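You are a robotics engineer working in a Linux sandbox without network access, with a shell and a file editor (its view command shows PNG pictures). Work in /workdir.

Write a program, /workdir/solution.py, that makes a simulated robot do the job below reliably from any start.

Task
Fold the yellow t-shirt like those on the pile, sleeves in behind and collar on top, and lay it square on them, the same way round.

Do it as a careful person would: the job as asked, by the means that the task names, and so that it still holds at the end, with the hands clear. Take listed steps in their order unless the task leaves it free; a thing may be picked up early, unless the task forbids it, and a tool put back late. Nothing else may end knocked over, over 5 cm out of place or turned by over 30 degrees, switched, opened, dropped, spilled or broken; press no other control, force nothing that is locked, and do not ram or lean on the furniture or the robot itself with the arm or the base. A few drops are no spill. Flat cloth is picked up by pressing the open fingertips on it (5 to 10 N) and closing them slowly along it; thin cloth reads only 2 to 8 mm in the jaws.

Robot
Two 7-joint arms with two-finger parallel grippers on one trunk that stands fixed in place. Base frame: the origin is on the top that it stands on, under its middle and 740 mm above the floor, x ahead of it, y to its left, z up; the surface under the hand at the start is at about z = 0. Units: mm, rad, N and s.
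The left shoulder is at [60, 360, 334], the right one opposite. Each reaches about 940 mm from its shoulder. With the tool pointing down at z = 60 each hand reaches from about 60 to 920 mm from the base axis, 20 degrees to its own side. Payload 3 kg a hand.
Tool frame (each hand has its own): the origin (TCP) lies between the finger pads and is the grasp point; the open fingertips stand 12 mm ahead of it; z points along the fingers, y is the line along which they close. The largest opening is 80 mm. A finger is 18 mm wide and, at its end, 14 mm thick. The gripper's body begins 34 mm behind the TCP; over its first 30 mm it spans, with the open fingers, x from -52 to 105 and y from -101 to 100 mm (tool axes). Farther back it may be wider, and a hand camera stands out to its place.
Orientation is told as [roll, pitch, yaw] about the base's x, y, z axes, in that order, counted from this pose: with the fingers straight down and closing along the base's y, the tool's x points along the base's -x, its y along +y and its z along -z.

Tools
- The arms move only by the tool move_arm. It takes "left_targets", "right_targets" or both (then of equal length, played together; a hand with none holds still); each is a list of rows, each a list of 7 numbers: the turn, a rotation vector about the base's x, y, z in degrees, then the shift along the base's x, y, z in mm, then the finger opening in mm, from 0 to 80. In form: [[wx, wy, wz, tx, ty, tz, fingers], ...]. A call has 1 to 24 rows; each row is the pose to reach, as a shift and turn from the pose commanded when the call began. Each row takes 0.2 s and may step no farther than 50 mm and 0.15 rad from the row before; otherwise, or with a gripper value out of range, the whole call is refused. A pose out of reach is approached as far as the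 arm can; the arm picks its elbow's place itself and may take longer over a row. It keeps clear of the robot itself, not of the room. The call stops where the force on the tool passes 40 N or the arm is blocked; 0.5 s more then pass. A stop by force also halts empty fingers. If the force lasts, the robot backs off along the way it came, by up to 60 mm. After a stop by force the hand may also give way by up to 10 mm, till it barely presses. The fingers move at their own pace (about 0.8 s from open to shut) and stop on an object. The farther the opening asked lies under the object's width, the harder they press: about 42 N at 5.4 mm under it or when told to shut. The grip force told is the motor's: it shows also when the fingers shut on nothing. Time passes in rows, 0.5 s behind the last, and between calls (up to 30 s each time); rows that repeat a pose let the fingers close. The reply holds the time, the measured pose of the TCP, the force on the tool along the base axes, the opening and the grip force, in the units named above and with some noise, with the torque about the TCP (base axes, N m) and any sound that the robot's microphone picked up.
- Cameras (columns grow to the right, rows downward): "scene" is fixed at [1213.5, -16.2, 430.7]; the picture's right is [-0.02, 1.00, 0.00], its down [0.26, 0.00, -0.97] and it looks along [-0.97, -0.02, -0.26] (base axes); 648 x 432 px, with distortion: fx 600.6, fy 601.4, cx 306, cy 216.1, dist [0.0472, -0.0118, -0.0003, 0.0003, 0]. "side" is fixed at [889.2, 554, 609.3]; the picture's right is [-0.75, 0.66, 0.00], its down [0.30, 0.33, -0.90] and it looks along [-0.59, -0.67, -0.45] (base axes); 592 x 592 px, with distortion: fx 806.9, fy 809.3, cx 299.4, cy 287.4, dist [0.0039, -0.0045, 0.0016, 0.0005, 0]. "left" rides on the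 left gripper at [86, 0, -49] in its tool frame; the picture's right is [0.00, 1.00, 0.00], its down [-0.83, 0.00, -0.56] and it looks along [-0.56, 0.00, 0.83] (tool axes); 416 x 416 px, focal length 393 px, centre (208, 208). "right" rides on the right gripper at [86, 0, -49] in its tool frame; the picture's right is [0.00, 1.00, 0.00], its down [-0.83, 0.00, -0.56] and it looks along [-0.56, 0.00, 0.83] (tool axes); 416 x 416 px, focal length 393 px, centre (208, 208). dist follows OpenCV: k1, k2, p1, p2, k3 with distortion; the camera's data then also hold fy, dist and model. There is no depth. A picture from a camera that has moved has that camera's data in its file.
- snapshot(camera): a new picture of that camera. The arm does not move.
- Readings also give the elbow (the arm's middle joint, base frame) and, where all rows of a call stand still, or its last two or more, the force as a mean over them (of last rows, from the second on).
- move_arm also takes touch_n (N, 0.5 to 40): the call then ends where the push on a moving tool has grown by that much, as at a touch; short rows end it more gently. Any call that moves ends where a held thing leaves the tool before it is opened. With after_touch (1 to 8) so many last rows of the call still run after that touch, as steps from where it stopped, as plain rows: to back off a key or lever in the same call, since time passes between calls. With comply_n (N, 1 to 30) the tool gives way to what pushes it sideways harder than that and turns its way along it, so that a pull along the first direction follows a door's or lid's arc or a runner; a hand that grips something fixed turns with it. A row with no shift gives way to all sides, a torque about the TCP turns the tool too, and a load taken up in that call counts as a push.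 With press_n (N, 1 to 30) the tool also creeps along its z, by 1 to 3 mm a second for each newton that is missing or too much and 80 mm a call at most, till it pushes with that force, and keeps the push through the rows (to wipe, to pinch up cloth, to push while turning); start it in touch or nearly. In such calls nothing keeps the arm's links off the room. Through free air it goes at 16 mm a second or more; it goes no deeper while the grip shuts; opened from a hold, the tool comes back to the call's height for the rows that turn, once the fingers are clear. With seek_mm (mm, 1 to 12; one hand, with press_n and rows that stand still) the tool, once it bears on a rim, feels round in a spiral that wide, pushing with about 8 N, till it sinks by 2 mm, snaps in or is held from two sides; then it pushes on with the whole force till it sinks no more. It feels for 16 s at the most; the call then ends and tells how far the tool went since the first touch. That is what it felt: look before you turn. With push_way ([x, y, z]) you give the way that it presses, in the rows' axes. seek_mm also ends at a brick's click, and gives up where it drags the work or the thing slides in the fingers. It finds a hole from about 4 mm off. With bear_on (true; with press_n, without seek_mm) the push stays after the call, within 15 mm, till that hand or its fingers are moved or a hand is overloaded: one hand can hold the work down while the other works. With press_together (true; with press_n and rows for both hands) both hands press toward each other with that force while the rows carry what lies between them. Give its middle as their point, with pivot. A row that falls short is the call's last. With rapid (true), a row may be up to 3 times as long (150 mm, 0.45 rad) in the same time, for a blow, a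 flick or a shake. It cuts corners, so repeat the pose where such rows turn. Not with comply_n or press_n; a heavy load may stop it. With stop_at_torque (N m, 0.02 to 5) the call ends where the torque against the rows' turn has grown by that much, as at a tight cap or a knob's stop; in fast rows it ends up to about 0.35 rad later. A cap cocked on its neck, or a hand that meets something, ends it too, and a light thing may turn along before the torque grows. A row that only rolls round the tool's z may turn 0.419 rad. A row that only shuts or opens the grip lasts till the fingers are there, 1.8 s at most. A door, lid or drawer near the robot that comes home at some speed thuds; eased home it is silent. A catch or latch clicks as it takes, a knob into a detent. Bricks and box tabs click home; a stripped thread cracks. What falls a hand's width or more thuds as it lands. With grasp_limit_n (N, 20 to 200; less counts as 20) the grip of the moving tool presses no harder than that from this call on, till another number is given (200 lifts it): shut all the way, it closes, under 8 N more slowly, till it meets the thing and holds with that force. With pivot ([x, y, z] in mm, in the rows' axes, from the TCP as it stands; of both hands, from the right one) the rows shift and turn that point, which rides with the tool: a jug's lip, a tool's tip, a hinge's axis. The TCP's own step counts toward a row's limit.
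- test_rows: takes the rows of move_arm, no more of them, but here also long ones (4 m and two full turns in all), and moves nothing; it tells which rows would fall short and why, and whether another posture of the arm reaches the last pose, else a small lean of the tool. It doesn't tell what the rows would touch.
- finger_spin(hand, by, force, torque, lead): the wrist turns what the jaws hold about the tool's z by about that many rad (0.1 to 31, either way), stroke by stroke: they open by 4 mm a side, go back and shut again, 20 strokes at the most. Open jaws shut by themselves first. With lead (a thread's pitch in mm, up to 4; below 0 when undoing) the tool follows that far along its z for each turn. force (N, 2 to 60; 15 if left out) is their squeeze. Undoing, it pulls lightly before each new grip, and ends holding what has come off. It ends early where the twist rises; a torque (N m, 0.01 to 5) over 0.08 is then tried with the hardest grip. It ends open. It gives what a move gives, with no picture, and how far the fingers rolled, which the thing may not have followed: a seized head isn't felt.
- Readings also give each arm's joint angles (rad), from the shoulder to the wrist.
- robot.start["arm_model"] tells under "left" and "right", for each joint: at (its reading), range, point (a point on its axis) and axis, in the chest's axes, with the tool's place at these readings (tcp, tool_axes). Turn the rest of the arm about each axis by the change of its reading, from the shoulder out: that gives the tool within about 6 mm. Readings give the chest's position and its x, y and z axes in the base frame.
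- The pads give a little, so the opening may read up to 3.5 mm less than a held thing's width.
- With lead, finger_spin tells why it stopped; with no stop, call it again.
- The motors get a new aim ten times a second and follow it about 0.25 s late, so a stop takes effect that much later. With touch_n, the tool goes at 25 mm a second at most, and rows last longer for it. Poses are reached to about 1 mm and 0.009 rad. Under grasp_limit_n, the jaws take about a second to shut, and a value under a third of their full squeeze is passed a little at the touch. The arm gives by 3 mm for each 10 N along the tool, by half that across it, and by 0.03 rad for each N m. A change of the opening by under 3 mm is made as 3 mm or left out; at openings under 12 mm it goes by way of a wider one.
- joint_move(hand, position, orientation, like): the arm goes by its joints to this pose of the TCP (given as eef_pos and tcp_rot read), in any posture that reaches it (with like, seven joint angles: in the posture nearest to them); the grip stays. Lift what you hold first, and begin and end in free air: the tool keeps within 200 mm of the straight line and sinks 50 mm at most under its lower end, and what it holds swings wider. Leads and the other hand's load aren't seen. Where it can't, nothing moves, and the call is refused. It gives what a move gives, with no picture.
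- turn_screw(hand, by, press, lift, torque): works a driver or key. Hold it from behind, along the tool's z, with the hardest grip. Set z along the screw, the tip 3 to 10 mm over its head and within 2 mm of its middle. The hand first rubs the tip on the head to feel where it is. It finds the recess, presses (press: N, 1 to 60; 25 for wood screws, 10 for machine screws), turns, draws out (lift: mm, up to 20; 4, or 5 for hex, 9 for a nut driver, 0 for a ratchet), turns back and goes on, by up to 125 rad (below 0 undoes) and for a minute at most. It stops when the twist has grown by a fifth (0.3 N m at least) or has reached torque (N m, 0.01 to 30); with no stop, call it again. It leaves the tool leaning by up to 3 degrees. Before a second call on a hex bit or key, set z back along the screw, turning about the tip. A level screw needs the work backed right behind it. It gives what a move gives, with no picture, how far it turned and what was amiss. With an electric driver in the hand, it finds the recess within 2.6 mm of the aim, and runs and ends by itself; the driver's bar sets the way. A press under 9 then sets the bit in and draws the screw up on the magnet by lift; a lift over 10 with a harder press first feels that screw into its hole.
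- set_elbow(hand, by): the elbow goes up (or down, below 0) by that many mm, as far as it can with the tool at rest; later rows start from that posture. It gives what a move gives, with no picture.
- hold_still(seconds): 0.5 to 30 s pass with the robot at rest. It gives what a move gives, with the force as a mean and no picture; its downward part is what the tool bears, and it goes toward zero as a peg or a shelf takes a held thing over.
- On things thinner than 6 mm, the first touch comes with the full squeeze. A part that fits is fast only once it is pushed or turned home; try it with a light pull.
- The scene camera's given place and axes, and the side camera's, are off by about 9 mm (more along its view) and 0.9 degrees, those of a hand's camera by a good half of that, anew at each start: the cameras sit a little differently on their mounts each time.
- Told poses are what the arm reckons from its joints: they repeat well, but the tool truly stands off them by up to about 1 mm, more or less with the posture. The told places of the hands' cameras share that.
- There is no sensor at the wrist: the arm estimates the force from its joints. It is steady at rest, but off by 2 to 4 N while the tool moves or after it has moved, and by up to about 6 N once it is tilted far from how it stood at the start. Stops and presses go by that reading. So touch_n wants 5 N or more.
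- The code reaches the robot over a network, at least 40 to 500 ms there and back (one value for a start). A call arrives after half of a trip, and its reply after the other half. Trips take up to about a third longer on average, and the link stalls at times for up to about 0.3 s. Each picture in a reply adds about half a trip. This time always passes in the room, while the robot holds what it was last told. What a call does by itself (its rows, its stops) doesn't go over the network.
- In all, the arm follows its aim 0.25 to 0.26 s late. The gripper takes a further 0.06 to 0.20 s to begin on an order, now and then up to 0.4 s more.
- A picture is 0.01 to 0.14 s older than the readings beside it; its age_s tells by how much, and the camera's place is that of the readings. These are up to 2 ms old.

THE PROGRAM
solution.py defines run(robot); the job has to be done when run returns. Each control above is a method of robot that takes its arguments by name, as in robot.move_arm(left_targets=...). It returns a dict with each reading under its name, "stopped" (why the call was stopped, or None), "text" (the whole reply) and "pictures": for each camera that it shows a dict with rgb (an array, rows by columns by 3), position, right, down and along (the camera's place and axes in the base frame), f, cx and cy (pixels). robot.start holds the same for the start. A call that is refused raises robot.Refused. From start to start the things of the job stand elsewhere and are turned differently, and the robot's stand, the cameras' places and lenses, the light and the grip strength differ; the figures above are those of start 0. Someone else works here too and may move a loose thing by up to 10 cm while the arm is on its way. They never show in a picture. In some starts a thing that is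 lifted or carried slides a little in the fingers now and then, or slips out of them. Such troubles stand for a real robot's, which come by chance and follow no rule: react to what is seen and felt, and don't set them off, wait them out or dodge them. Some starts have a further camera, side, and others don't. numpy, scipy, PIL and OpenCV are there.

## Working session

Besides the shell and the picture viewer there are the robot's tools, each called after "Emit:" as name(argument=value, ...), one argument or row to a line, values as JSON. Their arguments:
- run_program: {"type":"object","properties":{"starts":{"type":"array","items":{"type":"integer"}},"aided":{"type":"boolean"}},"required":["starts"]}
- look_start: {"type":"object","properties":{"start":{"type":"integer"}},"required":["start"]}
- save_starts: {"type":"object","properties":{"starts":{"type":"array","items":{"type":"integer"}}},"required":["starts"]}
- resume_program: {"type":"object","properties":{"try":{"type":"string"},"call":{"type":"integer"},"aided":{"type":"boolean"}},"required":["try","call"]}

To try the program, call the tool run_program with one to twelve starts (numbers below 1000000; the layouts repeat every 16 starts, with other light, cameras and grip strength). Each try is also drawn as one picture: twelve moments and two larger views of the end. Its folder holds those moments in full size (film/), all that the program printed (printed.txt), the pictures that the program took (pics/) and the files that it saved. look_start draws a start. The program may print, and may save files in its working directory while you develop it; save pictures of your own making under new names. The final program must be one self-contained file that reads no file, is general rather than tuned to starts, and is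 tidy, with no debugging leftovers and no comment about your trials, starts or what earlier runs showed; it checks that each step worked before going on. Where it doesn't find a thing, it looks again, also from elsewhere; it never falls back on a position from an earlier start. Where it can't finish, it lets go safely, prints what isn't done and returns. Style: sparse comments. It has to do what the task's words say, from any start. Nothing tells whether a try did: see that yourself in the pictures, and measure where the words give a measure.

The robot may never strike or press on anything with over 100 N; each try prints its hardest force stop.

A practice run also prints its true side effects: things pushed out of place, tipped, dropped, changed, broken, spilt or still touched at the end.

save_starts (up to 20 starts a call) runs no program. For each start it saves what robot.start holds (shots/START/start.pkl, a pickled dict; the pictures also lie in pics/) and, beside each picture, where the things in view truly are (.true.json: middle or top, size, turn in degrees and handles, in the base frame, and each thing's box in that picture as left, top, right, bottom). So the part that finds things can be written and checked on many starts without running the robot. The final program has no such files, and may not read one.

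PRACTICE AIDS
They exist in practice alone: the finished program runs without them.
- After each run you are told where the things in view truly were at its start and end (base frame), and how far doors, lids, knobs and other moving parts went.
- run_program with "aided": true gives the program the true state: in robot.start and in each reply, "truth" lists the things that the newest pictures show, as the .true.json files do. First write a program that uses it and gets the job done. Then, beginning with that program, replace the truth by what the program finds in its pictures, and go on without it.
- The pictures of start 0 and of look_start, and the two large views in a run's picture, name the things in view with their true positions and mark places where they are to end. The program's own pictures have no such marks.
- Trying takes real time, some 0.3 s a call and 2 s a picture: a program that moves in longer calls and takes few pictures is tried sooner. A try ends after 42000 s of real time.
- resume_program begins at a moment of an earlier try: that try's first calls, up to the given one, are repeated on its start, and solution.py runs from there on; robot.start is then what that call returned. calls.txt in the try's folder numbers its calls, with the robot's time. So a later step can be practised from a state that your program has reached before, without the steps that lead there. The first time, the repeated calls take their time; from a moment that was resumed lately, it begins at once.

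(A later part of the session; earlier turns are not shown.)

Emit:
run_program(
  starts=[50000,50001,50002,50003,50004,50005,50006,50007,50008,50009,50010,50011],
  aided=false,
)

```text
start 50000: the program ran to its end; ended at 400 s after 180 calls; force stops 0; side effects: none; picture: runs/038_start50000/film.png
truly, at the start (base frame, mm): yellow t-shirt middle [302.0, -37.0, 2.0], its own corners (two of the hem, then the upper outer ends) [[298.0, -291.0, 2.0], [58.0, -109.0, 2.0], [180.0, 183.0, 3.0], [546.0, -95.0, 3.0]], the middle of its top edge [411.0, 107.0, 2.0], 100% lying open; folded t-shirt middle [476.0, -429.0, 30.0], turned -80.0 degrees; folded t-shirt middle [474.0, -425.0, 10.0], turned -82.0 degrees
truly, at the end (base frame, mm): yellow t-shirt middle [463.0, -429.0, 52.0], its own corners (two of the hem, then the upper outer ends) [[541.0, -380.0, 49.0], [565.0, -460.0, 48.0], [479.0, -393.0, 63.0], [443.0, -389.0, 50.0]], the middle of its top edge [555.0, -399.0, 42.0], 29% lying open; folded t-shirt middle [476.0, -429.0, 30.0], turned -80.0 degrees; folded t-shirt middle [474.0, -425.0, 10.0], turned -82.0 degrees

start 50001: the program ran to its end; ended at 369 s after 182 calls; force stops 0; side effects: none; picture: runs/038_start50001/film.png
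truly, at the start (base frame, mm): yellow t-shirt middle [396.0, -105.0, 2.0], its own corners (two of the hem, then the upper outer ends) [[161.0, -202.0, 2.0], [233.0, 90.0, 2.0], [549.0, 94.0, 3.0], [439.0, -353.0, 3.0]], the middle of its top edge [571.0, -148.0, 2.0], 100% lying open; folded t-shirt middle [279.0, -448.0, 30.0], turned -90.0 degrees; folded t-shirt middle [284.0, -443.0, 10.0], turned -93.0 degrees
truly, at the end (base frame, mm): yellow t-shirt middle [266.0, -444.0, 52.0], its own corners (two of the hem, then the upper outer ends) [[363.0, -416.0, 49.0], [360.0, -488.0, 50.0], [274.0, -400.0, 62.0], [274.0, -394.0, 50.0]], the middle of its top edge [356.0, -451.0, 49.0], 29% lying open; folded t-shirt middle [279.0, -448.0, 30.0], turned -90.0 degrees; folded t-shirt middle [284.0, -443.0, 10.0], turned -93.0 degrees

start 50002: the program ran to its end; ended at 384 s after 178 calls; force stops 0; side effects: none; picture: runs/038_start50002/film.png
truly, at the start (base frame, mm): yellow t-shirt middle [273.0, -49.0, 2.0], its own corners (two of the hem, then the upper outer ends) [[317.0, -299.0, 2.0], [47.0, -166.0, 3.0], [111.0, 144.0, 3.0], [524.0, -60.0, 3.0]], the middle of its top edge [353.0, 113.0, 2.0], 100% lying open; folded t-shirt middle [491.0, -379.0, 30.0], turned -22.0 degrees; folded t-shirt middle [485.0, -370.0, 10.0], turned -24.0 degrees
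truly, at the end (base frame, mm): yellow t-shirt middle [487.0, -389.0, 52.0], its own corners (two of the hem, then the upper outer ends) [[494.0, -294.0, 49.0], [561.0, -315.0, 47.0], [473.0, -367.0, 62.0], [447.0, -380.0, 50.0]], the middle of its top edge [519.0, -305.0, 48.0], 28% lying open; folded t-shirt middle [491.0, -379.0, 30.0], turned -22.0 degrees; folded t-shirt middle [485.0, -370.0, 10.0], turned -24.0 degrees

start 50003: the program ran to its end; ended at 344 s after 166 calls; force stops 0; side effects: none; picture: runs/038_start50003/film.png
truly, at the start (base frame, mm): yellow t-shirt middle [277.0, 1.0, 2.0], its own corners (two of the hem, then the upper outer ends) [[463.0, 175.0, 2.0], [498.0, -124.0, 3.0], [204.0, -239.0, 3.0], [150.0, 218.0, 3.0]], the middle of its top edge [98.0, -20.0, 2.0], 100% lying open; folded t-shirt middle [402.0, 322.0, 30.0], turned 67.0 degrees; folded t-shirt middle [399.0, 320.0, 10.0], turned 64.0 degrees
truly, at the end (base frame, mm): yellow t-shirt middle [415.0, 316.0, 52.0], its own corners (two of the hem, then the upper outer ends) [[311.0, 331.0, 56.0], [333.0, 384.0, 55.0], [396.0, 272.0, 55.0], [432.0, 284.0, 53.0]], the middle of its top edge [333.0, 351.0, 55.0], 27% lying open; folded t-shirt middle [402.0, 322.0, 30.0], turned 67.0 degrees; folded t-shirt middle [399.0, 320.0, 10.0], turned 64.0 degrees

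start 50004: the program ran to its end; ended at 316 s after 164 calls; force stops 0; side effects: none; picture: runs/038_start50004/film.png
truly, at the start (base frame, mm): yellow t-shirt middle [411.0, -51.0, 2.0], its own corners (two of the hem, then the upper outer ends) [[253.0, -250.0, 2.0], [173.0, 40.0, 3.0], [447.0, 198.0, 3.0], [569.0, -246.0, 3.0]], the middle of its top edge [584.0, -3.0, 2.0], 100% lying open; folded t-shirt middle [279.0, -441.0, 30.0], turned -58.0 degrees; folded t-shirt middle [279.0, -436.0, 10.0], turned -61.0 degrees
truly, at the end (base frame, mm): yellow t-shirt middle [265.0, -447.0, 52.0], its own corners (two of the hem, then the upper outer ends) [[329.0, -374.0, 48.0], [364.0, -425.0, 51.0], [223.0, -399.0, 60.0], [304.0, -465.0, 50.0]], the middle of its top edge [348.0, -407.0, 48.0], 27% lying open; folded t-shirt middle [279.0, -441.0, 30.0], turned -58.0 degrees; folded t-shirt middle [279.0, -436.0, 10.0], turned -61.0 degrees

start 50005: the program ran to its end; ended at 323 s after 149 calls; force stops 0; side effects: none; picture: runs/038_start50005/film.png
truly, at the start (base frame, mm): yellow t-shirt middle [424.0, -41.0, 2.0], its own corners (two of the hem, then the upper outer ends) [[243.0, -220.0, 2.0], [199.0, 78.0, 3.0], [490.0, 201.0, 3.0], [557.0, -254.0, 3.0]], the middle of its top edge [602.0, -15.0, 2.0], 100% lying open; folded t-shirt middle [316.0, -510.0, 30.0], turned -112.0 degrees; folded t-shirt middle [319.0, -508.0, 10.0], turned -114.0 degrees
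truly, at the end (base frame, mm): yellow t-shirt middle [304.0, -506.0, 52.0], its own corners (two of the hem, then the upper outer ends) [[403.0, -517.0, 47.0], [374.0, -572.0, 48.0], [325.0, -467.0, 62.0], [311.0, -467.0, 50.0]], the middle of its top edge [391.0, -535.0, 51.0], 27% lying open; folded t-shirt middle [316.0, -510.0, 30.0], turned -112.0 degrees; folded t-shirt middle [319.0, -508.0, 10.0], turned -114.0 degrees

start 50006: the program ran to its end; ended at 305 s after 159 calls; force stops 0; side effects: none; picture: runs/038_start50006/film.png
truly, at the start (base frame, mm): yellow t-shirt middle [431.0, 19.0, 2.0], its own corners (two of the hem, then the upper outer ends) [[265.0, -174.0, 2.0], [197.0, 119.0, 3.0], [477.0, 266.0, 3.0], [581.0, -182.0, 3.0]], the middle of its top edge [606.0, 60.0, 2.0], 100% lying open; folded t-shirt middle [391.0, -388.0, 30.0], turned -77.0 degrees; folded t-shirt middle [395.0, -379.0, 10.0], turned -79.0 degrees
truly, at the end (base frame, mm): yellow t-shirt middle [380.0, -388.0, 53.0], its own corners (two of the hem, then the upper outer ends) [[465.0, -337.0, 49.0], [479.0, -398.0, 49.0], [379.0, -355.0, 66.0], [392.0, -372.0, 46.0]], the middle of its top edge [468.0, -360.0, 48.0], 27% lying open; folded t-shirt middle [391.0, -388.0, 30.0], turned -77.0 degrees; folded t-shirt middle [395.0, -379.0, 10.0], turned -79.0 degrees

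start 50007: the program ran to its end; ended at 372 s after 191 calls; force stops 0; side effects: none; picture: runs/038_start50007/film.png
truly, at the start (base frame, mm): yellow t-shirt middle [353.0, 19.0, 2.0], its own corners (two of the hem, then the upper outer ends) [[159.0, -145.0, 2.0], [138.0, 155.0, 3.0], [438.0, 256.0, 3.0], [470.0, -203.0, 3.0]], the middle of its top edge [532.0, 32.0, 2.0], 100% lying open; folded t-shirt middle [340.0, -435.0, 30.0], turned -68.0 degrees; folded t-shirt middle [342.0, -424.0, 10.0], turned -71.0 degrees
truly, at the end (base frame, mm): yellow t-shirt middle [328.0, -444.0, 52.0], its own corners (two of the hem, then the upper outer ends) [[399.0, -388.0, 65.0], [424.0, -436.0, 51.0], [326.0, -414.0, 60.0], [314.0, -417.0, 51.0]], the middle of its top edge [405.0, -396.0, 63.0], 28% lying open; folded t-shirt middle [340.0, -435.0, 30.0], turned -68.0 degrees; folded t-shirt middle [342.0, -424.0, 10.0], turned -71.0 degrees

start 50008: the program ran to its end; ended at 438 s after 183 calls; force stops 0; side effects: none; picture: runs/038_start50008/film.png
truly, at the start (base frame, mm): yellow t-shirt middle [263.0, -52.0, 2.0], its own corners (two of the hem, then the upper outer ends) [[501.0, 38.0, 2.0], [420.0, -252.0, 3.0], [104.0, -246.0, 3.0], [228.0, 197.0, 3.0]], the middle of its top edge [90.0, -3.0, 2.0], 100% lying open; folded t-shirt middle [430.0, 268.0, 30.0], turned 84.0 degrees; folded t-shirt middle [425.0, 264.0, 10.0], turned 81.0 degrees
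truly, at the end (base frame, mm): yellow t-shirt middle [441.0, 264.0, 53.0], its own corners (two of the hem, then the upper outer ends) [[343.0, 242.0, 54.0], [350.0, 305.0, 55.0], [426.0, 228.0, 61.0], [421.0, 231.0, 50.0]], the middle of its top edge [351.0, 275.0, 50.0], 27% lying open; folded t-shirt middle [430.0, 268.0, 30.0], turned 84.0 degrees; folded t-shirt middle [425.0, 264.0, 10.0], turned 81.0 degrees

start 50009: the program ran to its end; ended at 337 s after 167 calls; force stops 0; side effects: none; picture: runs/038_start50009/film.png
truly, at the start (base frame, mm): yellow t-shirt middle [319.0, -53.0, 2.0], its own corners (two of the hem, then the upper outer ends) [[559.0, 30.0, 2.0], [469.0, -258.0, 3.0], [153.0, -242.0, 3.0], [291.0, 197.0, 3.0]], the middle of its top edge [147.0, 1.0, 2.0], 100% lying open; folded t-shirt middle [440.0, 273.0, 30.0], turned 83.0 degrees; folded t-shirt middle [436.0, 269.0, 10.0], turned 80.0 degrees
truly, at the end (base frame, mm): yellow t-shirt middle [452.0, 272.0, 52.0], its own corners (two of the hem, then the upper outer ends) [[356.0, 252.0, 51.0], [362.0, 317.0, 49.0], [435.0, 225.0, 63.0], [459.0, 225.0, 50.0]], the middle of its top edge [359.0, 283.0, 42.0], 27% lying open; folded t-shirt middle [440.0, 273.0, 30.0], turned 83.0 degrees; folded t-shirt middle [436.0, 269.0, 10.0], turned 80.0 degrees

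start 50010: the program ran to its end; ended at 421 s after 177 calls; force stops 0; side effects: none; picture: runs/038_start50010/film.png
truly, at the start (base frame, mm): yellow t-shirt middle [370.0, -83.0, 2.0], its own corners (two of the hem, then the upper outer ends) [[268.0, -316.0, 2.0], [117.0, -55.0, 3.0], [343.0, 167.0, 3.0], [573.0, -231.0, 3.0]], the middle of its top edge [526.0, 7.0, 2.0], 100% lying open; folded t-shirt middle [253.0, -545.0, 30.0], turned -115.0 degrees; folded t-shirt middle [255.0, -543.0, 10.0], turned -118.0 degrees
truly, at the end (base frame, mm): yellow t-shirt middle [242.0, -537.0, 52.0], its own corners (two of the hem, then the upper outer ends) [[338.0, -557.0, 57.0], [307.0, -601.0, 51.0], [268.0, -504.0, 55.0], [246.0, -570.0, 45.0]], the middle of its top edge [324.0, -568.0, 57.0], 27% lying open; folded t-shirt middle [253.0, -545.0, 30.0], turned -115.0 degrees; folded t-shirt middle [255.0, -543.0, 10.0], turned -118.0 degrees

start 50011: the program ran to its end; ended at 350 s after 180 calls; force stops 0; side effects: none; picture: runs/038_start50011/film.png
truly, at the start (base frame, mm): yellow t-shirt middle [297.0, -39.0, 2.0], its own corners (two of the hem, then the upper outer ends) [[112.0, -214.0, 2.0], [75.0, 85.0, 3.0], [369.0, 202.0, 3.0], [425.0, -255.0, 3.0]], the middle of its top edge [475.0, -17.0, 2.0], 100% lying open; folded t-shirt middle [285.0, -442.0, 30.0], turned -62.0 degrees; folded t-shirt middle [286.0, -434.0, 10.0], turned -65.0 degrees
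truly, at the end (base frame, mm): yellow t-shirt middle [277.0, -445.0, 52.0], its own corners (two of the hem, then the upper outer ends) [[345.0, -372.0, 49.0], [384.0, -438.0, 49.0], [274.0, -401.0, 59.0], [252.0, -414.0, 49.0]], the middle of its top edge [353.0, -396.0, 46.0], 28% lying open; folded t-shirt middle [285.0, -442.0, 30.0], turned -62.0 degrees; folded t-shirt middle [286.0, -434.0, 10.0], turned -65.0 degrees
```

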